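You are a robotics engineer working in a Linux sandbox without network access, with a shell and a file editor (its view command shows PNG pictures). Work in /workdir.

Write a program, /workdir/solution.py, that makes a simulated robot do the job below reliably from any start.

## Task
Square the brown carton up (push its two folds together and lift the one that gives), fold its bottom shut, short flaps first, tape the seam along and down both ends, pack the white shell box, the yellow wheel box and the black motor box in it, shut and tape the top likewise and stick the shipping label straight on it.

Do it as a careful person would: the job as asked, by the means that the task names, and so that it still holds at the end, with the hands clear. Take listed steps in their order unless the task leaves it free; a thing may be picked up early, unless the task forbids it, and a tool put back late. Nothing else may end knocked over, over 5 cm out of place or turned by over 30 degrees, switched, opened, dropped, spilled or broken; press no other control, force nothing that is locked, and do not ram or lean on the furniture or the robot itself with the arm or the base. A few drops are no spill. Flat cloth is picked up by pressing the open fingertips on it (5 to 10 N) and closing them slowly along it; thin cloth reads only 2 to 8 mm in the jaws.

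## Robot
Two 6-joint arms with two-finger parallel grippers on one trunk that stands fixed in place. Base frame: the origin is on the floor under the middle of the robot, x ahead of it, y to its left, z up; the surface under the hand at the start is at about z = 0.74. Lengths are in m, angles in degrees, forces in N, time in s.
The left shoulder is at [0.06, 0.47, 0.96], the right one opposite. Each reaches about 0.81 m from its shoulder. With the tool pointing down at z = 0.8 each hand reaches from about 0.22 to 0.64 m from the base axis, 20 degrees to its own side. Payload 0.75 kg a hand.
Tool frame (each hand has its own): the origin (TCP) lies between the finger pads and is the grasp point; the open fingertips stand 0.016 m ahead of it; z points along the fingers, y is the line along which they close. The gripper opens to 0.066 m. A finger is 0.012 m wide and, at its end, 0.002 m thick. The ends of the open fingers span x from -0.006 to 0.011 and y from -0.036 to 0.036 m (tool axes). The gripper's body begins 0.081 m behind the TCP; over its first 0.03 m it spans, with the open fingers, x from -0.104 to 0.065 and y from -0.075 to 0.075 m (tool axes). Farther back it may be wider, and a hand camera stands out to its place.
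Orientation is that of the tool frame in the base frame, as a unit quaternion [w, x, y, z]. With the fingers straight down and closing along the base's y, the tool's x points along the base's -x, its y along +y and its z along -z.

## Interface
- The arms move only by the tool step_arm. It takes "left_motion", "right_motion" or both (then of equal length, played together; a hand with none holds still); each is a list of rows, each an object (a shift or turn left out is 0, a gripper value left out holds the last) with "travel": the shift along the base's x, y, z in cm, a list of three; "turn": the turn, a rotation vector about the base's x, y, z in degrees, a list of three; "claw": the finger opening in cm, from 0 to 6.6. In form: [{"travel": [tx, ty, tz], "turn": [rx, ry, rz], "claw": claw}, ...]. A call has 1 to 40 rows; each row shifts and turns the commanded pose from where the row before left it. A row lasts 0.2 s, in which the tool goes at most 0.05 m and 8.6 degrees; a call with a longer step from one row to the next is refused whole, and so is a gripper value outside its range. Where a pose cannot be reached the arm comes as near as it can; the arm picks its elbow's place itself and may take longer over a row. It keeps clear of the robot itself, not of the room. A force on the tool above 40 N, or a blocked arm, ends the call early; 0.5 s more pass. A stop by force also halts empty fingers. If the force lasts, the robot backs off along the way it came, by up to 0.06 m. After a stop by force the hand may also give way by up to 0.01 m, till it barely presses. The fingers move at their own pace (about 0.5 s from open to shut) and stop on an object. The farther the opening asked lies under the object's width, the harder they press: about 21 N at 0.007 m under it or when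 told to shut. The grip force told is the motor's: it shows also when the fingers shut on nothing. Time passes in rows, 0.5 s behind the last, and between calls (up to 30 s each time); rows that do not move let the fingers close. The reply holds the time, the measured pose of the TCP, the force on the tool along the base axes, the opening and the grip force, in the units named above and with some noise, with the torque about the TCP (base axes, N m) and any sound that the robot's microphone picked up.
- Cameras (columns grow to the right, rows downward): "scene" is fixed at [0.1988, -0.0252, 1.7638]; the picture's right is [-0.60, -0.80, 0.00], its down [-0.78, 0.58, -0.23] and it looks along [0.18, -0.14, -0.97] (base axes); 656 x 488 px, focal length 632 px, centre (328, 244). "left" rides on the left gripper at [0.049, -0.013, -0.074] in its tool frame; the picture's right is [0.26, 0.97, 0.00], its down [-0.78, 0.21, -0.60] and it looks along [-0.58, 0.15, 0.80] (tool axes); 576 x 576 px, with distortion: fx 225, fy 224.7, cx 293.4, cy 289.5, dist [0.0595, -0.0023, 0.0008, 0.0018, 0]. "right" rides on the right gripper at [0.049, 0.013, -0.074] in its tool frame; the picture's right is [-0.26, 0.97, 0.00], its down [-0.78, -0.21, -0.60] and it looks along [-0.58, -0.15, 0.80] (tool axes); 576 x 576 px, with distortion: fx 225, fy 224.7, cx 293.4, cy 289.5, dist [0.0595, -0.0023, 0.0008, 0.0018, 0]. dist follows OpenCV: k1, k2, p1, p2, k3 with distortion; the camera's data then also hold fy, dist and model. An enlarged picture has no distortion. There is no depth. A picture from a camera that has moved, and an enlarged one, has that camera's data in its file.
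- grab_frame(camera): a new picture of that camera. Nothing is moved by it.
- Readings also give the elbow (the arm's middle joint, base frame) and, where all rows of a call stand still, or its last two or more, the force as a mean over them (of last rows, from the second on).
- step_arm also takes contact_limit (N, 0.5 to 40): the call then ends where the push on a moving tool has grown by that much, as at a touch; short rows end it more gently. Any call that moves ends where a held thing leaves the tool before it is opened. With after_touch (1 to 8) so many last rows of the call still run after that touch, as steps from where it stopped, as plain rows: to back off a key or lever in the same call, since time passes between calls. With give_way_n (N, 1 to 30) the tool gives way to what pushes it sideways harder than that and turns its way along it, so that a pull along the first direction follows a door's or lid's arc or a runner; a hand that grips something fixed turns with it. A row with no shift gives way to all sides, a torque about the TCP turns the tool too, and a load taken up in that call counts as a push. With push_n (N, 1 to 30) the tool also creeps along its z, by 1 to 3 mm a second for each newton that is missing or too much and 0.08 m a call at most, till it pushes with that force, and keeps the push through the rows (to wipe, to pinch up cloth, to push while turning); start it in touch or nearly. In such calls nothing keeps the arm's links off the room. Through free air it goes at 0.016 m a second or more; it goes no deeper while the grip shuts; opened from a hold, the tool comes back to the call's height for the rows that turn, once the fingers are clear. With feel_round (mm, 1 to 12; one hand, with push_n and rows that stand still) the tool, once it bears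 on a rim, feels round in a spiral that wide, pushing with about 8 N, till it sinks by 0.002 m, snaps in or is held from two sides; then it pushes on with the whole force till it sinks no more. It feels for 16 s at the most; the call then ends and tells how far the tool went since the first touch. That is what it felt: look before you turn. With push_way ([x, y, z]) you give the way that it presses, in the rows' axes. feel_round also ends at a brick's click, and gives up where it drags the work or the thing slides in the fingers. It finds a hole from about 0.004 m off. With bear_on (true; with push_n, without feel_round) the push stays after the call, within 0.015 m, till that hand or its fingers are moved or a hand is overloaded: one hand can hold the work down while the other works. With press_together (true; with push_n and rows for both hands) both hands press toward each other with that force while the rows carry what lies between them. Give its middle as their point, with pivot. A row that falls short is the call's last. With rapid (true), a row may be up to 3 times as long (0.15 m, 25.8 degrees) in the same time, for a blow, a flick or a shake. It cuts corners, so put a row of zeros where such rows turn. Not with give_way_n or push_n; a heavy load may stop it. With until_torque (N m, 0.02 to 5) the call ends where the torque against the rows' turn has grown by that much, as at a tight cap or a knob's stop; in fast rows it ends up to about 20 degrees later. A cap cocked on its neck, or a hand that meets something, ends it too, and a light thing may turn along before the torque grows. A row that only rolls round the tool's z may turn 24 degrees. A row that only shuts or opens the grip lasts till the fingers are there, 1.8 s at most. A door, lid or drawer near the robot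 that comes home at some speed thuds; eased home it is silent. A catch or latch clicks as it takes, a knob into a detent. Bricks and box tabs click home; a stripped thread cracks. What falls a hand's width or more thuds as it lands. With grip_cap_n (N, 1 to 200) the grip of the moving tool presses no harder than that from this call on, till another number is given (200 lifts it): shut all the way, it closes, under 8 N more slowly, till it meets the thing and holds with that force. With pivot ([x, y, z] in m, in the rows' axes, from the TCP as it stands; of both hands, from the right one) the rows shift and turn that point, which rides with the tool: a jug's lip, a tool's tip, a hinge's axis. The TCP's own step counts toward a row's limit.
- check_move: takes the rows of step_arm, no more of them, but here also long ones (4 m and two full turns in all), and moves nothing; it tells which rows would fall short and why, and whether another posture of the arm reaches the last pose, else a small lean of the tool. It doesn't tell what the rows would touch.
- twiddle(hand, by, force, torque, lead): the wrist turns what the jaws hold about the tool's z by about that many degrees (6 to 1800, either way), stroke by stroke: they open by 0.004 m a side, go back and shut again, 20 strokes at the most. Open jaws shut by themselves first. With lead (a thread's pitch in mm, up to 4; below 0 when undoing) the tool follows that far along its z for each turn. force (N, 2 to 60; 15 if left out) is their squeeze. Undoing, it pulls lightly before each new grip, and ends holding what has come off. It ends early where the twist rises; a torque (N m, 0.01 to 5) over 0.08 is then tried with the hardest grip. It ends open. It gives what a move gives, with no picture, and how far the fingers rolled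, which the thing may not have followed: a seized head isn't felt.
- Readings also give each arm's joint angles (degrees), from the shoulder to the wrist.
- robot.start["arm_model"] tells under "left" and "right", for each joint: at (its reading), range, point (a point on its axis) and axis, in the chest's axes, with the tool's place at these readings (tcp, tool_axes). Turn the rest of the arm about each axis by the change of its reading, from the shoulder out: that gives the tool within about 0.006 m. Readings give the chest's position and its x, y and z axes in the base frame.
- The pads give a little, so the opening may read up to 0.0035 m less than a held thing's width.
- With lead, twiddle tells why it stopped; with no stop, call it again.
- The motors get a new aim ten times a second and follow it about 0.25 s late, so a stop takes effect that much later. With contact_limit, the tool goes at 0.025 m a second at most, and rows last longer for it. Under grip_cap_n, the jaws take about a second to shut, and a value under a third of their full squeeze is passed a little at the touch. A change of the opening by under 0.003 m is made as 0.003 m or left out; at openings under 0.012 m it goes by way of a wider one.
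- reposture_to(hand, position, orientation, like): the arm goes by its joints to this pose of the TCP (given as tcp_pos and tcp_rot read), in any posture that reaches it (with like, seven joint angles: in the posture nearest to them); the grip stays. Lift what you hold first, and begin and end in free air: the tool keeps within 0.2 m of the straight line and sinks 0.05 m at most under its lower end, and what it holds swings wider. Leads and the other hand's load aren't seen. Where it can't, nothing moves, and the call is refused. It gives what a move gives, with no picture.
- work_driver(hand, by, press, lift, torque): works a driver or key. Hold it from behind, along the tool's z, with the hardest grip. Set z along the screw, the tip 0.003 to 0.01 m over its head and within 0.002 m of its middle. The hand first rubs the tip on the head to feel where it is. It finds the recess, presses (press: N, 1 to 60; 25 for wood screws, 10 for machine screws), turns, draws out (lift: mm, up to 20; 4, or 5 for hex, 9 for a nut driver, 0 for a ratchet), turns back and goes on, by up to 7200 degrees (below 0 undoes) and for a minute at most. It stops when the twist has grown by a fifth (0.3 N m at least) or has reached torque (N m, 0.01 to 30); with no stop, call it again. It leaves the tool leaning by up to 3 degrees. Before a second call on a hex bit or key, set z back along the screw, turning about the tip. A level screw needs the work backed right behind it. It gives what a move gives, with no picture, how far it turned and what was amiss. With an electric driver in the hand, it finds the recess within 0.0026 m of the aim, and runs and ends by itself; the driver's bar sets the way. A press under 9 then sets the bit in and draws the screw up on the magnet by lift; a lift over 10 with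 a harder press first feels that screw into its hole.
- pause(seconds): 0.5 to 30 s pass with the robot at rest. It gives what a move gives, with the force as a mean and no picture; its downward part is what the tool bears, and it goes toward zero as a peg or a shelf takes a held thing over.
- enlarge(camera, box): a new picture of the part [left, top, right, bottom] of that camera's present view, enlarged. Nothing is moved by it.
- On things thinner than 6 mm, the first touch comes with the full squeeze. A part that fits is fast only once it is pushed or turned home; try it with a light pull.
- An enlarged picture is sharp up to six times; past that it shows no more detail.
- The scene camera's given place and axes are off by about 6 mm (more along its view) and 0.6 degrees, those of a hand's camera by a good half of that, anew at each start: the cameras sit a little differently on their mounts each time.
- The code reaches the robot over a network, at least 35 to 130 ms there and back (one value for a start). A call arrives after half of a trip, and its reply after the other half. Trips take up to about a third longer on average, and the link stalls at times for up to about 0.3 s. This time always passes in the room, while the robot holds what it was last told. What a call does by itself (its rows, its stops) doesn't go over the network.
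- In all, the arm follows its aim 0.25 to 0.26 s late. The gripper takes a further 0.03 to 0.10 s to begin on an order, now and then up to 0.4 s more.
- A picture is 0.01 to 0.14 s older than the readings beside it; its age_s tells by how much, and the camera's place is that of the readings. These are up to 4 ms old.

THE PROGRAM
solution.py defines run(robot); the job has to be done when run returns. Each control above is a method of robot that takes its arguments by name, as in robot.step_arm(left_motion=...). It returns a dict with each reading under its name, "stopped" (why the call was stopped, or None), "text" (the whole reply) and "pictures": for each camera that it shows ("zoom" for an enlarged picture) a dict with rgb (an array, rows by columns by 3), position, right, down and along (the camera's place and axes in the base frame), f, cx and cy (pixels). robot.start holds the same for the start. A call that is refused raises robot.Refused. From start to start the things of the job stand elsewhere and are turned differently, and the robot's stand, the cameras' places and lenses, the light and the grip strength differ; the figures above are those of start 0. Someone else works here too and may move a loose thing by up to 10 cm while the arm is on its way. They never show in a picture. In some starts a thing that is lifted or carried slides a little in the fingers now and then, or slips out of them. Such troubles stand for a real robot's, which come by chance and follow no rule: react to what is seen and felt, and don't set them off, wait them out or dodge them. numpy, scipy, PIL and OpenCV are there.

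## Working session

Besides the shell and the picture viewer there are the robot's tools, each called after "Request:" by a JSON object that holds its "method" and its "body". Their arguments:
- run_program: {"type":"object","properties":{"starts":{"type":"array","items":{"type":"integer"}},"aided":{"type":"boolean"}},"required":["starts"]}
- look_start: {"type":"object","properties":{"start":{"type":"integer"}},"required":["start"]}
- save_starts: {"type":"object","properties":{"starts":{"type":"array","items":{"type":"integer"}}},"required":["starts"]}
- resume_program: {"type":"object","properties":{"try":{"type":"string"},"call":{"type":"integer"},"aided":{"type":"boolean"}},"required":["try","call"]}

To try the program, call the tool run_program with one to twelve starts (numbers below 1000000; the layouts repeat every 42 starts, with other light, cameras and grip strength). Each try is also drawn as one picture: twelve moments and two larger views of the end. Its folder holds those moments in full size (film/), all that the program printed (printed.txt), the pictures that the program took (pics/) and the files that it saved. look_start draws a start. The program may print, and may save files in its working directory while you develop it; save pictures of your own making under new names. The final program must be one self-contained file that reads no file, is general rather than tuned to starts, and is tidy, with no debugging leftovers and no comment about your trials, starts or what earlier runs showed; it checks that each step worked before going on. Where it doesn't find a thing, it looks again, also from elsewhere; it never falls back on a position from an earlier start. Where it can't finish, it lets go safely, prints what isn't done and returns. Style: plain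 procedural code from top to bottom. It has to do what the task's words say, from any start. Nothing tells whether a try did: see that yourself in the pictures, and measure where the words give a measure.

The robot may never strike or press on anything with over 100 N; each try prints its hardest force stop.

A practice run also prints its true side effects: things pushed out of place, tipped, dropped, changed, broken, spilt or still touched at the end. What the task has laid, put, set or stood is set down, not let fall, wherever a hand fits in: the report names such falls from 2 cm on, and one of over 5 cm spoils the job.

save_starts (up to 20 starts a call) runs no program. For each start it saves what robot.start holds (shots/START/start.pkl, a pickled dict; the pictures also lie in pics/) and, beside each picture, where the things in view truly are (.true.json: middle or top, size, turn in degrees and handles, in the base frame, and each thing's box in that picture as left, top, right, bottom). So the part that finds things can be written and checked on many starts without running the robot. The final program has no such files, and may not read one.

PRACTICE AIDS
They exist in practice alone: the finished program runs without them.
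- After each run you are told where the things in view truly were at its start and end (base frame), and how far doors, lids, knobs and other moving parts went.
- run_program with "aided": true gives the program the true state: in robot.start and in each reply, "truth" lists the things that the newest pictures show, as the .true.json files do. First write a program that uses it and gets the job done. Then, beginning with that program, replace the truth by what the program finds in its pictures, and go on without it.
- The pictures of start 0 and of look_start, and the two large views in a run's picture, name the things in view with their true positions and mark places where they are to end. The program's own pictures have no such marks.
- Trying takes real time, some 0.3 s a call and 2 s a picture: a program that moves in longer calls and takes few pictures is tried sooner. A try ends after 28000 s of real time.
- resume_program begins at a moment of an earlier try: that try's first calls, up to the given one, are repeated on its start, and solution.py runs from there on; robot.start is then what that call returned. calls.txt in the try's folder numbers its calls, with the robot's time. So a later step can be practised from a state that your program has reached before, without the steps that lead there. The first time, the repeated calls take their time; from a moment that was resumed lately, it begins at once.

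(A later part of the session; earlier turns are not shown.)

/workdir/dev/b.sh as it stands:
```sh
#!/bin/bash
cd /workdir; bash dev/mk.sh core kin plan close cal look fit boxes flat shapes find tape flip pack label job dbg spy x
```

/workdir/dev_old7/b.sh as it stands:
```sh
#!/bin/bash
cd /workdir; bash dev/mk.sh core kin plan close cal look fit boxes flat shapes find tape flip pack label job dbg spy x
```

Request:
{"method": "run_program", "body": {"starts": [5,6,8,11,13,14,15,17,18,19], "aided": true}}

```text
start 5: the program ran to its end; ended at 514 s after 223 calls; force stops 0; side effects: prize tray was pushed out of place; picture: runs/131_start5/film.png
truly, at the start (base frame, m): brown carton middle [0.451, -0.072, 0.742], turned -71.0 degrees; white shell box middle [0.386, 0.126, 0.774], turned -28.0 degrees; brown carton inside top [0.408, -0.086, 0.818], turned -71.0 degrees; yellow wheel box middle [0.476, 0.252, 0.755], turned 143.0 degrees; black motor box middle [0.359, 0.292, 0.758], turned 179.0 degrees; shipping label middle [0.587, 0.213, 0.815], turned -89.0 degrees; brown carton left bottom flap middle [0.359, -0.066, 0.748], turned to 0.0 degrees (shut 90.0, open 0.0); brown carton front bottom flap middle [0.366, -0.1, 0.742], turned to 0.0 degrees (shut 90.0, open 0.0); brown carton left wall middle [0.439, -0.038, 0.748], turned to 2.0 degrees (shut 90.0, open 0.0); brown carton back bottom flap middle [0.414, -0.242, 0.751], turned to 0.0 degrees (shut 90.0, open 0.0); brown carton left top flap middle [0.52, -0.011, 0.748], turned to 0.0 degrees (shut 90.0, open 0.0); brown carton front top flap middle [0.535, -0.043, 0.742], turned to 0.0 degrees (shut 90.0, open 0.0); brown carton back wall middle [0.499, -0.214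, 0.751], turned to 178.0 degrees (shut 90.0, open 0.0); brown carton back top flap middle [0.583, -0.185, 0.751], turned to 0.0 degrees (shut 90.0, open 0.0); label feeder middle [0.625, 0.214, 0.777], turned -89.0 degrees; red tote middle [0.475, 0.52, 0.754], turned -90.0 degrees
truly, at the end (base frame, m): brown carton middle [0.455, -0.036, 0.742], turned -74.0 degrees; white shell box middle [0.384, 0.133, 0.774], turned -25.0 degrees; brown carton inside top [0.412, -0.049, 0.819], turned -74.0 degrees; yellow wheel box middle [0.476, 0.252, 0.755], turned 143.0 degrees; black motor box middle [0.359, 0.292, 0.758], turned 179.0 degrees; shipping label middle [0.587, 0.213, 0.815], turned -89.0 degrees; red tape gun middle [0.572, -0.429, 0.789], turned -73.0 degrees; silver trophy middle [0.46, -0.683, 0.777], turned -103.0 degrees; gold trophy middle [0.341, -0.689, 0.777], turned -75.0 degrees; red tote middle [0.475, 0.52, 0.754], turned -90.0 degrees; brown carton right bottom flap middle [0.425, -0.238, 0.744], turned to -0.2 degrees (shut 90.0, open 0.0); brown carton right wall middle [0.507, -0.214, 0.744], turned to 2.0 degrees (shut 90.0, open 0.0); black prize tray middle [0.621, -0.835, 0.748], turned -71.0 degrees; brown carton back bottom flap middle [0.412, -0.205, 0.75], turned to 0.6 degrees (shut 90.0, open 0.0); brown carton back wall middle [0.497, -0.18, 0.751], turned to 178.0 degrees (shut 90.0, open 0.0); brown carton right top flap middle [0.588, -0.19, 0.744], turned to 0.0 degrees (shut 90.0, open 0.0)
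truly, parts that move: brown carton left bottom flap turns from 90 (shut) to 0 (open) degrees: 0 at the start, -0.1 to 0 on the way, -0.1 at the end; brown carton front bottom flap turns from 90 (shut) to 0 (open) degrees: 0 at the start, -0.1 to 0.5 on the way, 0.5 at the end; brown carton left wall turns from 90 (shut) to 0 (open) degrees: 2 at the start, 2 to 2 on the way, 2 at the end; brown carton back bottom flap turns from 90 (shut) to 0 (open) degrees: 0 at the start, 0 to 0.7 on the way, 0.6 at the end; brown carton left top flap turns from 90 (shut) to 0 (open) degrees: 0 at the start, 0 to 0 on the way, 0 at the end; brown carton front top flap turns from 90 (shut) to 0 (open) degrees: 0 at the start, 0 to 0 on the way, 0 at the end; brown carton back wall turns from 90 (shut) to 0 (open) degrees: 178 at the start, 178 to 178 on the way, 178 at the end; brown carton back top flap turns from 90 (shut) to 0 (open) degrees: 0 at the start, 0 to 0.4 on the way, 0.4 at the end
## END call 223 rss 356

start 6: the program ran to its end; ended at 255 s after 131 calls; force stops 0; side effects: prize tray was pushed out of place; picture: runs/131_start6/film.png
truly, at the start (base frame, m): brown carton middle [0.402, -0.063, 0.742], turned -90.0 degrees; white shell box middle [0.395, 0.139, 0.774], turned 0.0 degrees; brown carton inside top [0.357, -0.063, 0.818], turned -90.0 degrees; yellow wheel box middle [0.418, 0.263, 0.755], turned -145.0 degrees; black motor box middle [0.308, 0.233, 0.758], turned 74.0 degrees; shipping label middle [0.519, 0.257, 0.815], turned -86.0 degrees; brown carton left bottom flap middle [0.317, -0.028, 0.748], turned to 0.0 degrees (shut 90.0, open 0.0); brown carton front bottom flap middle [0.313, -0.063, 0.742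], turned to 0.0 degrees (shut 90.0, open 0.0); brown carton left wall middle [0.402, -0.028, 0.748], turned to 2.0 degrees (shut 90.0, open 0.0); brown carton back bottom flap middle [0.313, -0.213, 0.751], turned to 0.0 degrees (shut 90.0, open 0.0); brown carton left top flap middle [0.487, -0.028, 0.748], turned to 0.0 degrees (shut 90.0, open 0.0); brown carton back wall middle [0.402, -0.213, 0.751], turned to 178.0 degrees (shut 90.0, open 0.0); brown carton front top flap middle [0.491, -0.063, 0.742], turned to 0.0 degrees (shut 90.0, open 0.0); brown carton back top flap middle [0.491, -0.213, 0.751], turned to 0.0 degrees (shut 90.0, open 0.0); label feeder middle [0.557, 0.26, 0.777], turned -86.0 degrees; carton leaflet middle [0.738, -0.057, 0.873], turned -98.0 degrees
truly, at the end (base frame, m): brown carton middle [0.402, -0.063, 0.742], turned -90.0 degrees; white shell box middle [0.395, 0.139, 0.774], turned 0.0 degrees; brown carton inside top [0.357, -0.063, 0.818], turned -90.0 degrees; yellow wheel box middle [0.418, 0.263, 0.755], turned -145.0 degrees; black motor box middle [0.308, 0.233, 0.758], turned 74.0 degrees; shipping label middle [0.519, 0.257, 0.815], turned -86.0 degrees; red tape gun middle [0.651, -0.573, 0.767], turned -158.0 degrees; silver trophy middle [0.395, -0.685, 0.777], turned -99.0 degrees; gold trophy middle [0.305, -0.685, 0.777], turned -84.0 degrees; red tote middle [0.425, 0.52, 0.754], turned -90.0 degrees; brown carton right top flap middle [0.487, -0.248, 0.744], turned to -0.0 degrees (shut 90.0, open 0.0); brown carton right wall middle [0.402, -0.248, 0.744], turned to 2.0 degrees (shut 90.0, open 0.0); brown carton back top flap middle [0.491, -0.213, 0.751], turned to 0.0 degrees (shut 90.0, open 0.0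); brown carton back wall middle [0.402, -0.213, 0.751], turned to 178.0 degrees (shut 90.0, open 0.0); brown carton right bottom flap middle [0.317, -0.248, 0.744], turned to -0.0 degrees (shut 90.0, open 0.0); label feeder middle [0.557, 0.26, 0.777], turned -86.0 degrees
truly, parts that move: brown carton left bottom flap turns from 90 (shut) to 0 (open) degrees: 0 at the start, 0 to 0 on the way, 0 at the end; brown carton front bottom flap turns from 90 (shut) to 0 (open) degrees: 0 at the start, 0 to 0 on the way, 0 at the end; brown carton left wall turns from 90 (shut) to 0 (open) degrees: 2 at the start, 2 to 2 on the way, 2 at the end; brown carton back bottom flap turns from 90 (shut) to 0 (open) degrees: 0 at the start, 0 to 0 on the way, 0 at the end; brown carton left top flap turns from 90 (shut) to 0 (open) degrees: 0 at the start, 0 to 0 on the way, 0 at the end; brown carton back wall turns from 90 (shut) to 0 (open) degrees: 178 at the start, 178 to 178 on the way, 178 at the end; brown carton front top flap turns from 90 (shut) to 0 (open) degrees: 0 at the start, 0 to 0 on the way, 0 at the end; brown carton back top flap turns from 90 (shut) to 0 (open) degrees: 0 at the start, 0 to 0 on the way, 0 at the end
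## END call 131 rss 358

start 8: the program ran to its end; ended at 368 s after 169 calls; force stops 0; side effects: parcel gun is still touched; picture: runs/131_start8/film.png
truly, at the start (base frame, m): brown carton middle [0.278, -0.02, 0.742], turned -86.0 degrees; white shell box middle [0.375, 0.16, 0.774], turned -15.0 degrees; brown carton inside top [0.233, -0.023, 0.818], turned -86.0 degrees; yellow wheel box middle [0.389, 0.282, 0.755], turned 78.0 degrees; black motor box middle [0.264, 0.28, 0.758], turned 158.0 degrees; shipping label middle [0.482, 0.296, 0.815], turned -81.0 degrees; brown carton left top flap middle [0.36, 0.022, 0.748], turned to 0.0 degrees (shut 90.0, open 0.0); brown carton front top flap middle [0.366, -0.013, 0.742], turned to 0.0 degrees (shut 90.0, open 0.0); brown carton left wall middle [0.275, 0.015, 0.748], turned to 2.0 degrees (shut 90.0, open 0.0); brown carton back top flap middle [0.378, -0.162, 0.751], turned to 0.0 degrees (shut 90.0, open 0.0); brown carton left bottom flap middle [0.19, 0.009, 0.748], turned to 0.0 degrees (shut 90.0, open 0.0); brown carton front bottom flap middle [0.189, -0.026, 0.742], turned to 0.0 degrees (shut 90.0, open 0.0); brown carton back wall middle [0.289, -0.169, 0.751], turned to 178.0 degrees (shut 90.0, open 0.0); brown carton back bottom flap middle [0.201, -0.176, 0.751], turned to 0.0 degrees (shut 90.0, open 0.0); label feeder middle [0.52, 0.302, 0.777], turned -81.0 degrees; carton leaflet middle [0.741, 0.09, 0.873], turned -94.0 degrees
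truly, at the end (base frame, m): brown carton middle [0.278, -0.02, 0.742], turned -86.0 degrees; white shell box middle [0.375, 0.16, 0.774], turned -15.0 degrees; brown carton inside top [0.233, -0.023, 0.818], turned -86.0 degrees; yellow wheel box middle [0.389, 0.282, 0.755], turned 78.0 degrees; black motor box middle [0.264, 0.28, 0.758], turned 158.0 degrees; shipping label middle [0.482, 0.296, 0.815], turned -81.0 degrees; black prize tray middle [0.485, -0.625, 0.748], turned -90.0 degrees; silver trophy middle [0.345, -0.635, 0.777], turned -99.0 degrees; red tape gun middle [0.262, -0.537, 0.789], turned 105.0 degrees; gold trophy middle [0.239, -0.635, 0.777], turned -104.0 degrees; red tote middle [0.375, 0.57, 0.754], turned -90.0 degrees; label feeder middle [0.52, 0.302, 0.777], turned -81.0 degrees
truly, parts that move: brown carton left top flap turns from 90 (shut) to 0 (open) degrees: 0 at the start, 0 to 0 on the way, 0 at the end; brown carton front top flap turns from 90 (shut) to 0 (open) degrees: 0 at the start, 0 to 0 on the way, 0 at the end; brown carton left wall turns from 90 (shut) to 0 (open) degrees: 2 at the start, 2 to 2 on the way, 2 at the end; brown carton back top flap turns from 90 (shut) to 0 (open) degrees: 0 at the start, 0 to 0 on the way, 0 at the end; brown carton left bottom flap turns from 90 (shut) to 0 (open) degrees: 0 at the start, 0 to 0 on the way, 0 at the end; brown carton front bottom flap turns from 90 (shut) to 0 (open) degrees: 0 at the start, 0 to 0 on the way, 0 at the end; brown carton back wall turns from 90 (shut) to 0 (open) degrees: 178 at the start, 178 to 178 on the way, 178 at the end; brown carton back bottom flap turns from 90 (shut) to 0 (open) degrees: 0 at the start, 0 to 0 on the way, 0 at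 the end
## END call 169 rss 354

start 11: the program ran to its end; ended at 243 s after 116 calls; force stops 0; side effects: none; picture: runs/131_start11/film.png
truly, at the start (base frame, m): brown carton middle [0.43, -0.11, 0.742], turned -90.0 degrees; white shell box middle [0.384, 0.059, 0.774], turned 167.0 degrees; brown carton inside top [0.385, -0.11, 0.818], turned -90.0 degrees; yellow wheel box middle [0.348, 0.155, 0.755], turned -4.0 degrees; black motor box middle [0.347, 0.259, 0.758], turned 74.0 degrees; shipping label middle [0.508, 0.195, 0.815], turned -90.0 degrees; brown carton left bottom flap middle [0.345, -0.075, 0.748], turned to 0.0 degrees (shut 90.0, open 0.0); brown carton front bottom flap middle [0.341, -0.11, 0.742], turned to 0.0 degrees (shut 90.0, open 0.0); brown carton left wall middle [0.43, -0.075, 0.748], turned to 2.0 degrees (shut 90.0, open 0.0); brown carton back bottom flap middle [0.341, -0.26, 0.751], turned to 0.0 degrees (shut 90.0, open 0.0); brown carton back wall middle [0.43, -0.26, 0.751], turned to 178.0 degrees (shut 90.0, open 0.0); brown carton left top flap middle [0.515, -0.075, 0.748], turned to 0.0 degrees (shut 90.0, open 0.0); brown carton front top flap middle [0.519, -0.11, 0.742], turned to 0.0 degrees (shut 90.0, open 0.0); label feeder middle [0.546, 0.195, 0.777], turned -90.0 degrees; brown carton back top flap middle [0.519, -0.26, 0.751], turned to 0.0 degrees (shut 90.0, open 0.0)
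truly, at the end (base frame, m): brown carton middle [0.434, -0.097, 0.742], turned -94.0 degrees; white shell box middle [0.384, 0.059, 0.774], turned 167.0 degrees; brown carton inside top [0.39, -0.094, 0.818], turned -94.0 degrees; yellow wheel box middle [0.348, 0.155, 0.755], turned -4.0 degrees; black motor box middle [0.347, 0.259, 0.758], turned 74.0 degrees; shipping label middle [0.508, 0.195, 0.815], turned -90.0 degrees; red tape gun middle [0.6, -0.563, 0.789], turned 151.0 degrees; red tote middle [0.425, 0.47, 0.754], turned -90.0 degrees; brown carton right top flap middle [0.506, -0.287, 0.744], turned to 0.1 degrees (shut 90.0, open 0.0); gold trophy middle [0.305, -0.735, 0.777], turned -84.0 degrees; brown carton right wall middle [0.421, -0.282, 0.744], turned to 2.0 degrees (shut 90.0, open 0.0); brown carton back top flap middle [0.512, -0.253, 0.751], turned to 0.0 degrees (shut 90.0, open 0.0); brown carton back wall middle [0.424, -0.246, 0.751], turned to 178.0 degrees (shut 90.0, open 0.0); brown carton right bottom flap middle [0.337, -0.275, 0.744], turned to 0.1 degrees (shut 90.0, open 0.0); brown carton back bottom flap middle [0.335, -0.24, 0.751], turned to 0.0 degrees (shut 90.0, open 0.0); clear wheel tube middle [0.443, 0.662, 0.766], turned -92.0 degrees
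truly, parts that move: brown carton left bottom flap turns from 90 (shut) to 0 (open) degrees: 0 at the start, 0 to 0 on the way, 0 at the end; brown carton front bottom flap turns from 90 (shut) to 0 (open) degrees: 0 at the start, 0 to 0.1 on the way, 0.1 at the end; brown carton left wall turns from 90 (shut) to 0 (open) degrees: 2 at the start, 2 to 2 on the way, 2 at the end; brown carton back bottom flap turns from 90 (shut) to 0 (open) degrees: 0 at the start, 0 to 0 on the way, 0 at the end; brown carton back wall turns from 90 (shut) to 0 (open) degrees: 178 at the start, 178 to 178 on the way, 178 at the end; brown carton left top flap turns from 90 (shut) to 0 (open) degrees: 0 at the start, 0 to 0 on the way, 0 at the end; brown carton front top flap turns from 90 (shut) to 0 (open) degrees: 0 at the start, 0 to 0 on the way, 0 at the end; brown carton back top flap turns from 90 (shut) to 0 (open) degrees: 0 at the start, 0 to 0 on the way, 0 at the end
## END call 116 rss 357

start 13: the program ran to its end; ended at 409 s after 195 calls; force stops 0; side effects: trophy gold was pushed out of place; picture: runs/131_start13/film.png
truly, at the start (base frame, m): brown carton middle [0.331, -0.151, 0.742], turned -73.0 degrees; white shell box middle [0.342, 0.071, 0.774], turned -8.0 degrees; brown carton inside top [0.289, -0.164, 0.818], turned -73.0 degrees; yellow wheel box middle [0.328, 0.212, 0.755], turned 46.0 degrees; black motor box middle [0.442, 0.277, 0.758], turned 114.0 degrees; shipping label middle [0.53, 0.102, 0.815], turned -102.0 degrees; brown carton back wall middle [0.376, -0.294, 0.751], turned to 178.0 degrees (shut 90.0, open 0.0); brown carton left wall middle [0.321, -0.117, 0.748], turned to 2.0 degrees (shut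 90.0, open 0.0); label feeder middle [0.567, 0.094, 0.777], turned -102.0 degrees; brown carton left top flap middle [0.402, -0.092, 0.748], turned to 0.0 degrees (shut 90.0, open 0.0); brown carton back top flap middle [0.461, -0.267, 0.751], turned to 0.0 degrees (shut 90.0, open 0.0); brown carton front top flap middle [0.416, -0.124, 0.742], turned to 0.0 degrees (shut 90.0, open 0.0); brown carton back bottom flap middle [0.291, -0.32, 0.751], turned to 0.0 degrees (shut 90.0, open 0.0); brown carton front bottom flap middle [0.246, -0.177, 0.742], turned to 0.0 degrees (shut 90.0, open 0.0); brown carton left bottom flap middle [0.24, -0.142, 0.748], turned to 0.0 degrees (shut 90.0, open 0.0); red tape gun middle [0.439, -0.499, 0.769], turned 7.0 degrees
truly, at the end (base frame, m): brown carton middle [0.33, -0.148, 0.742], turned -73.0 degrees; white shell box middle [0.342, 0.071, 0.774], turned -8.0 degrees; brown carton inside top [0.288, -0.161, 0.818], turned -73.0 degrees; yellow wheel box middle [0.328, 0.212, 0.755], turned 46.0 degrees; black motor box middle [0.442, 0.277, 0.758], turned 114.0 degrees; shipping label middle [0.53, 0.102, 0.815], turned -102.0 degrees; red tape gun middle [0.334, -0.625, 0.789], turned 73.0 degrees; black prize tray middle [0.535, -0.725, 0.748], turned -90.0 degrees; red tote middle [0.425, 0.47, 0.754], turned -90.0 degrees; brown carton right top flap middle [0.467, -0.299, 0.744], turned to 0.0 degrees (shut 90.0, open 0.0); brown carton right wall middle [0.386, -0.325, 0.744], turned to 2.0 degrees (shut 90.0, open 0.0); brown carton back top flap middle [0.46, -0.265, 0.751], turned to 0.4 degrees (shut 90.0, open 0.0); brown carton back wall middle [0.375, -0.291, 0.751], turned to 178.0 degrees (shut 90.0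, open 0.0); brown carton right bottom flap middle [0.304, -0.35, 0.744], turned to 0.2 degrees (shut 90.0, open 0.0); brown carton back bottom flap middle [0.29, -0.318, 0.751], turned to 0.2 degrees (shut 90.0, open 0.0); clear wheel tube middle [0.443, 0.662, 0.766], turned -92.0 degrees
truly, parts that move: brown carton back wall turns from 90 (shut) to 0 (open) degrees: 178 at the start, 178 to 178 on the way, 178 at the end; brown carton left wall turns from 90 (shut) to 0 (open) degrees: 2 at the start, 2 to 2 on the way, 2 at the end; brown carton left top flap turns from 90 (shut) to 0 (open) degrees: 0 at the start, 0 to 0.2 on the way, 0.2 at the end; brown carton back top flap turns from 90 (shut) to 0 (open) degrees: 0 at the start, 0 to 0.4 on the way, 0.4 at the end; brown carton front top flap turns from 90 (shut) to 0 (open) degrees: 0 at the start, 0 to 0.2 on the way, 0.2 at the end; brown carton back bottom flap turns from 90 (shut) to 0 (open) degrees: 0 at the start, 0 to 0.2 on the way, 0.2 at the end; brown carton front bottom flap turns from 90 (shut) to 0 (open) degrees: 0 at the start, 0 to 0.3 on the way, 0.3 at the end; brown carton left bottom flap turns from 90 (shut) to 0 (open) degrees: 0 at the start, 0 to 0.1 on the way, 0.1 at the end
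## END call 195 rss 359

start 14: the program ran to its end; ended at 238 s after 121 calls; force stops 0; side effects: prize tray was pushed out of place; picture: runs/131_start14/film.png
truly, at the start (base frame, m): brown carton middle [0.39, -0.121, 0.742], turned -58.0 degrees; white shell box middle [0.392, 0.086, 0.774], turned -177.0 degrees; brown carton inside top [0.352, -0.145, 0.818], turned -58.0 degrees; yellow wheel box middle [0.31, 0.215, 0.755], turned 171.0 degrees; black motor box middle [0.261, 0.08, 0.758], turned 85.0 degrees; shipping label middle [0.522, 0.175, 0.815], turned -80.0 degrees; brown carton left bottom flap middle [0.3, -0.136, 0.748], turned to 0.0 degrees (shut 90.0, open 0.0); brown carton front bottom flap middle [0.315, -0.168, 0.742], turned to 0.0 degrees (shut 90.0, open 0.0); brown carton left wall middle [0.372, -0.092, 0.748], turned to 2.0 degrees (shut 90.0, open 0.0); brown carton left top flap middle [0.444, -0.047, 0.748], turned to 0.0 degrees (shut 90.0, open 0.0); brown carton back bottom flap middle [0.394, -0.296, 0.751], turned to 0.0 degrees (shut 90.0, open 0.0); brown carton front top flap middle [0.466, -0.074, 0.742], turned to 0.0 degrees (shut 90.0, open 0.0); brown carton back wall middle [0.47, -0.249, 0.751], turned to 178.0 degrees (shut 90.0, open 0.0); label feeder middle [0.559, 0.181, 0.777], turned -80.0 degrees; brown carton back top flap middle [0.545, -0.202, 0.751], turned to 0.0 degrees (shut 90.0, open 0.0)
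truly, at the end (base frame, m): brown carton middle [0.39, -0.121, 0.742], turned -58.0 degrees; white shell box middle [0.392, 0.086, 0.774], turned -177.0 degrees; brown carton inside top [0.352, -0.145, 0.818], turned -58.0 degrees; yellow wheel box middle [0.31, 0.215, 0.755], turned 171.0 degrees; black motor box middle [0.261, 0.08, 0.758], turned 85.0 degrees; shipping label middle [0.522, 0.175, 0.815], turned -80.0 degrees; red tape gun middle [0.503, -0.716, 0.771], turned 158.0 degrees; red tote middle [0.425, 0.47, 0.754], turned -90.0 degrees; brown carton right bottom flap middle [0.416, -0.323, 0.744], turned to -0.0 degrees (shut 90.0, open 0.0); brown carton right wall middle [0.488, -0.279, 0.744], turned to 2.0 degrees (shut 90.0, open 0.0); brown carton back bottom flap middle [0.394, -0.296, 0.751], turned to 0.0 degrees (shut 90.0, open 0.0); gold trophy middle [0.305, -0.735, 0.777], turned -84.0 degrees; brown carton back wall middle [0.47, -0.249, 0.751], turned to 178.0 degrees (shut 90.0, open 0.0); brown carton right top flap middle [0.56, -0.234, 0.744], turned to -0.0 degrees (shut 90.0, open 0.0); brown carton back top flap middle [0.545, -0.202, 0.751], turned to 0.0 degrees (shut 90.0, open 0.0); clear wheel tube middle [0.443, 0.662, 0.766], turned -92.0 degrees
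truly, parts that move: brown carton left bottom flap turns from 90 (shut) to 0 (open) degrees: 0 at the start, 0 to 0 on the way, 0 at the end; brown carton front bottom flap turns from 90 (shut) to 0 (open) degrees: 0 at the start, 0 to 0 on the way, 0 at the end; brown carton left wall turns from 90 (shut) to 0 (open) degrees: 2 at the start, 2 to 2 on the way, 2 at the end; brown carton left top flap turns from 90 (shut) to 0 (open) degrees: 0 at the start, 0 to 0 on the way, 0 at the end; brown carton back bottom flap turns from 90 (shut) to 0 (open) degrees: 0 at the start, 0 to 0 on the way, 0 at the end; brown carton front top flap turns from 90 (shut) to 0 (open) degrees: 0 at the start, 0 to 0 on the way, 0 at the end; brown carton back wall turns from 90 (shut) to 0 (open) degrees: 178 at the start, 178 to 178 on the way, 178 at the end; brown carton back top flap turns from 90 (shut) to 0 (open) degrees: 0 at the start, 0 to 0 on the way, 0 at the end
## END call 121 rss 360

start 15: the program ran to its end; ended at 250 s after 119 calls; force stops 0; side effects: none; picture: runs/131_start15/film.png
truly, at the start (base frame, m): brown carton middle [0.292, -0.198, 0.742], turned -81.0 degrees; white shell box middle [0.438, -0.007, 0.774], turned -23.0 degrees; brown carton inside top [0.248, -0.205, 0.818], turned -81.0 degrees; yellow wheel box middle [0.26, 0.019, 0.755], turned -168.0 degrees; black motor box middle [0.276, 0.169, 0.758], turned -52.0 degrees; shipping label middle [0.454, 0.152, 0.815], turned -82.0 degrees; brown carton left top flap middle [0.371, -0.151, 0.748], turned to 0.0 degrees (shut 90.0, open 0.0); brown carton front top flap middle [0.38, -0.185, 0.742], turned to 0.0 degrees (shut 90.0, open 0.0); brown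 carton left wall middle [0.287, -0.164, 0.748], turned to 2.0 degrees (shut 90.0, open 0.0); brown carton back top flap middle [0.403, -0.333, 0.751], turned to 0.0 degrees (shut 90.0, open 0.0); brown carton back wall middle [0.315, -0.346, 0.751], turned to 178.0 degrees (shut 90.0, open 0.0); brown carton left bottom flap middle [0.203, -0.177, 0.748], turned to 0.0 degrees (shut 90.0, open 0.0); brown carton front bottom flap middle [0.204, -0.212, 0.742], turned to 0.0 degrees (shut 90.0, open 0.0); brown carton back bottom flap middle [0.227, -0.36, 0.751], turned to 0.0 degrees (shut 90.0, open 0.0); label feeder middle [0.491, 0.158, 0.777], turned -82.0 degrees; red tape gun middle [0.389, -0.549, 0.769], turned 7.0 degrees
truly, at the end (base frame, m): brown carton middle [0.29, -0.197, 0.742], turned -82.0 degrees; white shell box middle [0.438, -0.007, 0.774], turned -23.0 degrees; brown carton inside top [0.246, -0.203, 0.818], turned -82.0 degrees; yellow wheel box middle [0.26, 0.019, 0.755], turned -168.0 degrees; black motor box middle [0.276, 0.169, 0.758], turned -52.0 degrees; shipping label middle [0.454, 0.152, 0.815], turned -82.0 degrees; red tape gun middle [0.673, -0.452, 0.767], turned 171.0 degrees; brown carton right top flap middle [0.4, -0.368, 0.744], turned to -0.0 degrees (shut 90.0, open 0.0); brown carton back top flap middle [0.399, -0.333, 0.751], turned to 0.2 degrees (shut 90.0, open 0.0); red tote middle [0.375, 0.42, 0.754], turned -90.0 degrees; black prize tray middle [0.485, -0.775, 0.748], turned -90.0 degrees; brown carton right wall middle [0.316, -0.38, 0.744], turned to 2.0 degrees (shut 90.0, open 0.0); brown carton back wall middle [0.311, -0.345, 0.751], turned to 178.0 degrees (shut 90.0, open 0.0); clear wheel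 tube middle [0.393, 0.612, 0.766], turned -92.0 degrees; purple step gauge middle [0.26, 0.659, 0.756], turned -87.0 degrees; blue cleaner bottle middle [0.402, 0.672, 0.778], turned -87.0 degrees
truly, parts that move: brown carton left top flap turns from 90 (shut) to 0 (open) degrees: 0 at the start, 0 to 0.1 on the way, 0.1 at the end; brown carton front top flap turns from 90 (shut) to 0 (open) degrees: 0 at the start, 0 to 0.2 on the way, 0.2 at the end; brown carton left wall turns from 90 (shut) to 0 (open) degrees: 2 at the start, 2 to 2 on the way, 2 at the end; brown carton back top flap turns from 90 (shut) to 0 (open) degrees: 0 at the start, 0 to 0.2 on the way, 0.2 at the end; brown carton back wall turns from 90 (shut) to 0 (open) degrees: 178 at the start, 178 to 178 on the way, 178 at the end; brown carton left bottom flap turns from 90 (shut) to 0 (open) degrees: 0 at the start, -0.4 to 0 on the way, -0.4 at the end; brown carton front bottom flap turns from 90 (shut) to 0 (open) degrees: 0 at the start, 0 to 0.7 on the way, 0.7 at the end; brown carton back bottom flap turns from 90 (shut) to 0 (open) degrees: 0 at the start, 0 to 0 on the way, 0 at the end
## END call 119 rss 351

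start 17: the program ran to its end; ended at 502 s after 234 calls; force stops 0; side effects: none; picture: runs/131_start17/film.png
truly, at the start (base frame, m): brown carton middle [0.38, -0.06, 0.742], turned -90.0 degrees; white shell box middle [0.429, 0.095, 0.774], turned 179.0 degrees; brown carton inside top [0.335, -0.06, 0.818], turned -90.0 degrees; yellow wheel box middle [0.312, 0.165, 0.755], turned 163.0 degrees; black motor box middle [0.283, 0.341, 0.758], turned -175.0 degrees; shipping label middle [0.458, 0.245, 0.815], turned -90.0 degrees; brown carton left wall middle [0.38, -0.025, 0.748], turned to 2.0 degrees (shut 90.0, open 0.0); brown carton left bottom flap middle [0.295, -0.025, 0.748], turned to 0.0 degrees (shut 90.0, open 0.0); brown carton front bottom flap middle [0.291, -0.06, 0.742], turned to 0.0 degrees (shut 90.0, open 0.0); brown carton back wall middle [0.38, -0.21, 0.751], turned to 178.0 degrees (shut 90.0, open 0.0); brown carton back bottom flap middle [0.291, -0.21, 0.751], turned to 0.0 degrees (shut 90.0, open 0.0); label feeder middle [0.496, 0.245, 0.777], turned -90.0 degrees; brown carton left top flap middle [0.465, -0.025, 0.748], turned to 0.0 degrees (shut 90.0, open 0.0); brown carton front top flap middle [0.469, -0.06, 0.742], turned to 0.0 degrees (shut 90.0, open 0.0); brown carton back top flap middle [0.469, -0.21, 0.751], turned to 0.0 degrees (shut 90.0, open 0.0); carton leaflet middle [0.699, 0.04, 0.873], turned -90.0 degrees
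truly, at the end (base frame, m): brown carton middle [0.391, -0.044, 0.742], turned -84.0 degrees; white shell box middle [0.428, 0.098, 0.774], turned -179.0 degrees; brown carton inside top [0.346, -0.048, 0.818], turned -84.0 degrees; yellow wheel box middle [0.312, 0.165, 0.755], turned 163.0 degrees; black motor box middle [0.283, 0.341, 0.758], turned -175.0 degrees; shipping label middle [0.458, 0.245, 0.815], turned -90.0 degrees; red tape gun middle [0.367, -0.438, 0.769], turned 19.0 degrees; silver trophy middle [0.348, -0.685, 0.777], turned -95.0 degrees; brown carton right bottom flap middle [0.324, -0.236, 0.744], turned to -0.0 degrees (shut 90.0, open 0.0); black prize tray middle [0.485, -0.675, 0.748], turned -90.0 degrees; brown carton right wall middle [0.409, -0.228, 0.744], turned to 2.0 degrees (shut 90.0, open 0.0); brown carton back bottom flap middle [0.317, -0.202, 0.751], turned to 0.4 degrees (shut 90.0, open 0.0); brown carton back wall middle [0.405, -0.193, 0.751], turned to 178.0 degrees (shut 90.0, open 0.0); brown carton back top flap middle [0.494, -0.185, 0.751], turned to 0.1 degrees (shut 90.0, open 0.0); red tote middle [0.375, 0.52, 0.754], turned -90.0 degrees; label feeder middle [0.496, 0.245, 0.777], turned -90.0 degrees
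truly, parts that move: brown carton left wall turns from 90 (shut) to 0 (open) degrees: 2 at the start, 2 to 2 on the way, 2 at the end; brown carton left bottom flap turns from 90 (shut) to 0 (open) degrees: 0 at the start, -1 to 0 on the way, -1 at the end; brown carton front bottom flap turns from 90 (shut) to 0 (open) degrees: 0 at the start, 0 to 0.9 on the way, 0.9 at the end; brown carton back wall turns from 90 (shut) to 0 (open) degrees: 178 at the start, 178 to 178 on the way, 178 at the end; brown carton back bottom flap turns from 90 (shut) to 0 (open) degrees: 0 at the start, 0 to 0.4 on the way, 0.4 at the end; brown carton left top flap turns from 90 (shut) to 0 (open) degrees: 0 at the start, 0 to 0 on the way, 0 at the end; brown carton front top flap turns from 90 (shut) to 0 (open) degrees: 0 at the start, 0 to 0 on the way, 0 at the end; brown carton back top flap turns from 90 (shut) to 0 (open) degrees: 0 at the start, 0 to 0.1 on the way, 0.1 at the end
## END call 234 rss 360

start 18: the program ran to its end; ended at 383 s after 184 calls; force stops 0; side effects: none; picture: runs/131_start18/film.png
truly, at the start (base frame, m): brown carton middle [0.386, -0.206, 0.742], turned -68.0 degrees; white shell box middle [0.466, -0.002, 0.774], turned 0.0 degrees; brown carton inside top [0.344, -0.222, 0.818], turned -68.0 degrees; yellow wheel box middle [0.309, 0.065, 0.755], turned 26.0 degrees; black motor box middle [0.284, 0.186, 0.758], turned 110.0 degrees; shipping label middle [0.431, 0.138, 0.815], turned -78.0 degrees; brown carton back wall middle [0.441, -0.345, 0.751], turned to 178.0 degrees (shut 90.0, open 0.0); brown carton back top flap middle [0.524, -0.312, 0.751], turned to 0.0 degrees (shut 90.0, open 0.0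); brown carton back bottom flap middle [0.359, -0.378, 0.751], turned to 0.0 degrees (shut 90.0, open 0.0); label feeder middle [0.468, 0.146, 0.777], turned -78.0 degrees; red tape gun middle [0.389, -0.549, 0.769], turned 7.0 degrees; brown carton front top flap middle [0.468, -0.173, 0.742], turned to 0.0 degrees (shut 90.0, open 0.0); brown carton left wall middle [0.373, -0.173, 0.748], turned to 2.0 degrees (shut 90.0, open 0.0); brown carton front bottom flap middle [0.303, -0.239, 0.742], turned to 0.0 degrees (shut 90.0, open 0.0); brown carton left top flap middle [0.451, -0.142, 0.748], turned to 0.0 degrees (shut 90.0, open 0.0); brown carton left bottom flap middle [0.294, -0.205, 0.748], turned to 0.0 degrees (shut 90.0, open 0.0)
truly, at the end (base frame, m): brown carton middle [0.406, -0.143, 0.787], turned -69.0 degrees; white shell box middle [0.467, 0.0, 0.774], turned -1.0 degrees; brown carton inside top [0.365, -0.173, 0.86], turned -69.0 degrees; yellow wheel box middle [0.309, 0.065, 0.755], turned 26.0 degrees; black motor box middle [0.284, 0.186, 0.758], turned 110.0 degrees; shipping label middle [0.431, 0.138, 0.815], turned -78.0 degrees; red tape gun middle [0.339, -0.624, 0.789], turned 64.0 degrees; brown carton right wall middle [0.471, -0.314, 0.757], turned to 2.0 degrees (shut 90.0, open 0.0); brown carton right bottom flap middle [0.391, -0.343, 0.753], turned to 1.2 degrees (shut 90.0, open 0.0); red tote middle [0.375, 0.42, 0.754], turned -90.0 degrees; brown carton back wall middle [0.458, -0.283, 0.77], turned to 178.0 degrees (shut 90.0, open 0.0); brown carton right top flap middle [0.55, -0.285, 0.761], turned to 0.2 degrees (shut 90.0, open 0.0); brown carton back bottom flap middle [0.375, -0.314, 0.766], turned to -0.8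 degrees (shut 90.0, open 0.0); brown carton back top flap middle [0.542, -0.252, 0.774], turned to 0.1 degrees (shut 90.0, open 0.0); clear wheel tube middle [0.393, 0.612, 0.766], turned -92.0 degrees; purple step gauge middle [0.26, 0.659, 0.756], turned -87.0 degrees
truly, parts that move: brown carton back wall turns from 90 (shut) to 0 (open) degrees: 178 at the start, 178 to 178 on the way, 178 at the end; brown carton back top flap turns from 90 (shut) to 0 (open) degrees: 0 at the start, 0 to 0.1 on the way, 0.1 at the end; brown carton back bottom flap turns from 90 (shut) to 0 (open) degrees: 0 at the start, -0.8 to 0.5 on the way, -0.8 at the end; brown carton front top flap turns from 90 (shut) to 0 (open) degrees: 0 at the start, 0 to 1 on the way, 1 at the end; brown carton left wall turns from 90 (shut) to 0 (open) degrees: 2 at the start, 2 to 2 on the way, 2 at the end; brown carton front bottom flap turns from 90 (shut) to 0 (open) degrees: 0 at the start, -0.1 to 0.2 on the way, -0.1 at the end; brown carton left top flap turns from 90 (shut) to 0 (open) degrees: 0 at the start, -0.6 to 0 on the way, -0.6 at the end; brown carton left bottom flap turns from 90 (shut) to 0 (open) degrees: 0 at the start, 0 to 0.4 on the way, 0.4 at the end
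## END call 184 rss 357

start 19: the program ran to its end; ended at 360 s after 171 calls; force stops 0; side effects: none; picture: runs/131_start19/film.png
truly, at the start (base frame, m): brown carton middle [0.42, -0.207, 0.742], turned -97.0 degrees; white shell box middle [0.414, -0.018, 0.774], turned -8.0 degrees; brown carton inside top [0.376, -0.202, 0.818], turned -97.0 degrees; yellow wheel box middle [0.259, -0.031, 0.755], turned 23.0 degrees; black motor box middle [0.329, 0.097, 0.758], turned -133.0 degrees; shipping label middle [0.473, 0.102, 0.815], turned -83.0 degrees; label feeder middle [0.511, 0.107, 0.777], turned -83.0 degrees; brown carton left bottom flap middle [0.34, -0.162, 0.748], turned to 0.0 degrees (shut 90.0, open 0.0); brown carton left wall middle [0.424, -0.172, 0.748], turned to 2.0 degrees (shut 90.0, open 0.0); brown carton back wall middle [0.403, -0.356, 0.751], turned to 178.0 degrees (shut 90.0, open 0.0); brown carton back bottom flap middle [0.315, -0.346, 0.751], turned to 0.0 degrees (shut 90.0, open 0.0); brown carton front bottom flap middle [0.332, -0.197, 0.742], turned to 0.0 degrees (shut 90.0, open 0.0); brown carton back top flap middle [0.491, -0.366, 0.751], turned to 0.0 degrees (shut 90.0, open 0.0); red tote middle [0.375, 0.37, 0.754], turned -90.0 degrees; brown carton left top flap middle [0.509, -0.181, 0.748], turned to 0.0 degrees (shut 90.0, open 0.0); brown carton front top flap middle [0.508, -0.217, 0.742], turned to 0.0 degrees (shut 90.0, open 0.0)
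truly, at the end (base frame, m): brown carton middle [0.42, -0.207, 0.742], turned -97.0 degrees; white shell box middle [0.414, -0.018, 0.774], turned -8.0 degrees; brown carton inside top [0.376, -0.201, 0.819], turned -97.0 degrees; yellow wheel box middle [0.259, -0.031, 0.755], turned 23.0 degrees; black motor box middle [0.329, 0.097, 0.758], turned -133.0 degrees; shipping label middle [0.473, 0.102, 0.815], turned -83.0 degrees; brown carton right top flap middle [0.483, -0.4, 0.744], turned to 0.0 degrees (shut 90.0, open 0.0); brown carton back top flap middle [0.491, -0.366, 0.751], turned to 0.4 degrees (shut 90.0, open 0.0); brown carton right wall middle [0.399, -0.391, 0.744], turned to 2.0 degrees (shut 90.0, open 0.0); brown carton back wall middle [0.403, -0.355, 0.751], turned to 178.0 degrees (shut 90.0, open 0.0); red tote middle [0.375, 0.37, 0.754], turned -90.0 degrees; clear wheel tube middle [0.393, 0.562, 0.766], turned -92.0 degrees; red tape gun middle [0.303, -0.778, 0.789], turned 84.0 degrees; brown carton right bottom flap middle [0.314, -0.38, 0.744], turned to 0.0 degrees (shut 90.0, open 0.0); brown carton back bottom flap middle [0.315, -0.345, 0.751], turned to 0.1 degrees (shut 90.0, open 0.0); purple step gauge middle [0.26, 0.609, 0.756], turned -87.0 degrees
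truly, parts that move: brown carton left bottom flap turns from 90 (shut) to 0 (open) degrees: 0 at the start, 0 to 0.3 on the way, 0.3 at the end; brown carton left wall turns from 90 (shut) to 0 (open) degrees: 2 at the start, 2 to 2 on the way, 2 at the end; brown carton back wall turns from 90 (shut) to 0 (open) degrees: 178 at the start, 178 to 178 on the way, 178 at the end; brown carton back bottom flap turns from 90 (shut) to 0 (open) degrees: 0 at the start, 0 to 0.1 on the way, 0.1 at the end; brown carton front bottom flap turns from 90 (shut) to 0 (open) degrees: 0 at the start, -0.1 to 0 on the way, -0.1 at the end; brown carton back top flap turns from 90 (shut) to 0 (open) degrees: 0 at the start, 0 to 0.4 on the way, 0.4 at the end; brown carton left top flap turns from 90 (shut) to 0 (open) degrees: 0 at the start, 0 to 0.3 on the way, 0.3 at the end; brown carton front top flap turns from 90 (shut) to 0 (open) degrees: 0 at the start, -0.1 to 0 on the way, 0 at the end
## END call 171 rss 356
```

```bash
cd /workdir; for s in 5 6 8 11 13 14 15 17 18 19; do echo "== $s"; awk '/MARK get_bearings/{f=1;next} f' runs/131_start$s/log.txt | grep -v "q0\.[01]\|MARK fetch\|heard: thud\|^   gun\|END call" | sed "s/SEARCH.*/S/; s/## MARK //; s/ moved.*//" | cut -c1-110 | tr '\n' ';' | sed 's/  */ /g' | cut -c1-900; echo; done
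```

```text
== 5
('turn', 0.55, 0) home [401 -481 769] 7;FELL [634 -640 769] 120 tilt0;S; fallen gun [635 -644 769] 110 q0.48 err [1 -4 0] 0.5 ; fallen gun [634 -643 769] 110 q0.46 err [0 -3 0] 0.5;retrieve_gun call 87 t=201.3;bring_gun_home call 90 t=209.3;HOME [394 -478 769] 25 tilt0;('turn', 0.7, 0) home [401 -481 769] 7;FELL [401 -679 776] 55 tilt3;S; fallen gun [406 -684 770] 47 q0.51 err [5 -5 -6] 1.6 ; fallen gun [405 -680 769] 45 q0.41 err [4 -1 -7] -0.5;retrieve_gun call 146 t=325.2;S; fallen gun [370 -370 770] 303 q0.48 err [2 -5 1] 0.0 ; fallen gun [370 -373 768] -56 q0.50 err [2 -8 -1] 0.6; !! call 167 stopped in row 20 (right hand): the held thing left the tool; the commanded pose is now the meas;retrieve_gun call 171 t=399.3;S;TROUBLE the fallen gun can't be found;END [546 -339 772] -74 tilt90;

== 6
 !! call 45 stopped in row 9 (right hand): the held thing left the tool; the commanded pose is now the measur;('far', 0.2, 0.917) home [347 -478 770] 7;FELL [744 -555 761] -169 tilt176;S;TROUBLE the fallen gun can't be found;END [744 -555 761] -169 tilt176;

== 8
('far', 0.4, 0.841) home [297 -423 769] 8;FELL [640 -482 761] 156 tilt176;S; overturned gun [641 -474 764] 169 q0.39 err [1 8 3] 1.7 TILT 176 ; overturned gun [641 -476 761] 167 q0.48 err [1 6 0] 0.1 TILT 176;retrieve_gun call 82 t=190.5;bring_gun_home call 86 t=199.3;HOME [293 -427 769] 3 tilt0;('turn', 0.7, 0) home [297 -423 769] 8;FELL [273 -630 775] 97 tilt140;S;TROUBLE the fallen gun can't be found;END [273 -630 775] 97 tilt140;

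== 11
('far', 0.6, 0.917) home [360 -527 768] 8;FELL [681 -608 772] 151 tilt90;S;TROUBLE the fallen gun can't be found;END [681 -608 772] 151 tilt90;

== 13
('far', 0.8, 0.841) home [355 -527 768] 8;FELL [496 -291 768] -150 tilt173;S; overturned gun [502 -287 768] 222 q0.27 err [6 4 0] 2.5 TILT 173 ; overturned gun [503 -287 768] 222 q0.34 err [7 4 0] 2.4 TILT 173 ; overturned gun [503 -291 765] -139 q0.39 err [7 0 -3] 1.2 TILT 173;retrieve_gun call 106 t=225.2;bring_gun_home call 109 t=233.3;HOME [339 -534 769] 28 tilt0;('turn', 0.7, 0) home [355 -527 768] 8;FELL [306 -714 772] 73 tilt90;S;TROUBLE the fallen gun can't be found;END [306 -714 772] 73 tilt90;

== 14
('turn', 0.25, 0) home [344 -530 764] 7;FELL [583 -767 774] 147 tilt178;S;TROUBLE the fallen gun can't be found;END [583 -767 774] 147 tilt178;

== 15
('far', 0.95, 0.917) home [298 -577 769] 7;FELL [762 -484 761] 160 tilt176;S;TROUBLE the fallen gun can't be found;END [762 -484 761] 160 tilt176;

== 17
('back', 0.25, 0.841) home [297 -478 769] 7;FELL [381 -475 761] 100 tilt176;S; overturned gun [379 -477 764] 112 q0.40 err [-2 -2 3] 1.1 TILT 176 ; overturned gun [379 -475 764] 111 q0.33 err [-2 0 3] 0.5 TILT 176;retrieve_gun call 88 t=190.0;bring_gun_home call 92 t=198.8;HOME [286 -483 769] 30 tilt0;('turn', 0.7, 0) home [297 -478 769] 7;FELL [271 -648 761] 91 tilt176;S; overturned gun [268 -650 763] 102 q0.27 err [-3 -2 2] 1.1 TILT 176 ; overturned gun [267 -650 763] 102 q0.37 err [-4 -2 2] 1.5 TILT 176 ; overturned gun [268 -648 763] 103 q0.36 err [-3 0 2] 1.8 TILT 176; !! call 167 stopped in row 4 (right hand): the force on the tool changed by as much as was asked; the comman;retrieve_gun call 173 t=362.3;S; overturned gun [268 -650 762] 102 q0.25 err [-3 -2 1] 1.3 TILT 176 ; overturned gun [267 -650 762] 102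 q0.36 err [-4 -2 1] 1.4 TILT 176 ; overturned gun [268 -648 762] 103 q0.34

== 18
('back', 0.5, 0.917) home [305 -575 769] 8;FELL [429 -529 773] 144 tilt176;S; overturned gun [434 -527 765] 157 q0.31 err [5 2 -8] 2.7 TILT 176 ; overturned gun [431 -527 763] 158 q0.36 err [2 2 -10] 3.6 TILT 176;retrieve_gun call 94 t=201.8;bring_gun_home call 98 t=210.7;HOME [284 -584 769] 30 tilt1;('turn', 0.7, 0) home [305 -575 769] 8;FELL [297 -708 772] 63 tilt90;S;TROUBLE the fallen gun can't be found;END [297 -708 772] 63 tilt90;

== 19
('back', 0.75, 0.841) home [299 -626 765] 8;FELL [602 -562 770] 160 tilt4;S; fallen gun [602 -558 771] 151 q0.42 err [0 4 1] 1.5 TILT 4 ; fallen gun [602 -559 771] 150 q0.41 err [0 3 1] 1.5 TILT 4;retrieve_gun call 90 t=192.7;bring_gun_home call 94 t=201.7;HOME [291 -629 769] 25 tilt0;('turn', 0.7, 0) home [299 -626 765] 8;FELL [298 -862 772] 84 tilt90;S;TROUBLE the fallen gun can't be found;END [294 -871 772] 84 tilt90;
```

```bash
cd /workdir; cp dev/x.py dev/x_drop.py; echo "TAIL=1; LIMIT=1500" > dev/x.py; bash dev/b.sh; python3 dev/fake.py 0.1 7 | tail -2
```

```text
calls 615 t 955 cpu 6
```

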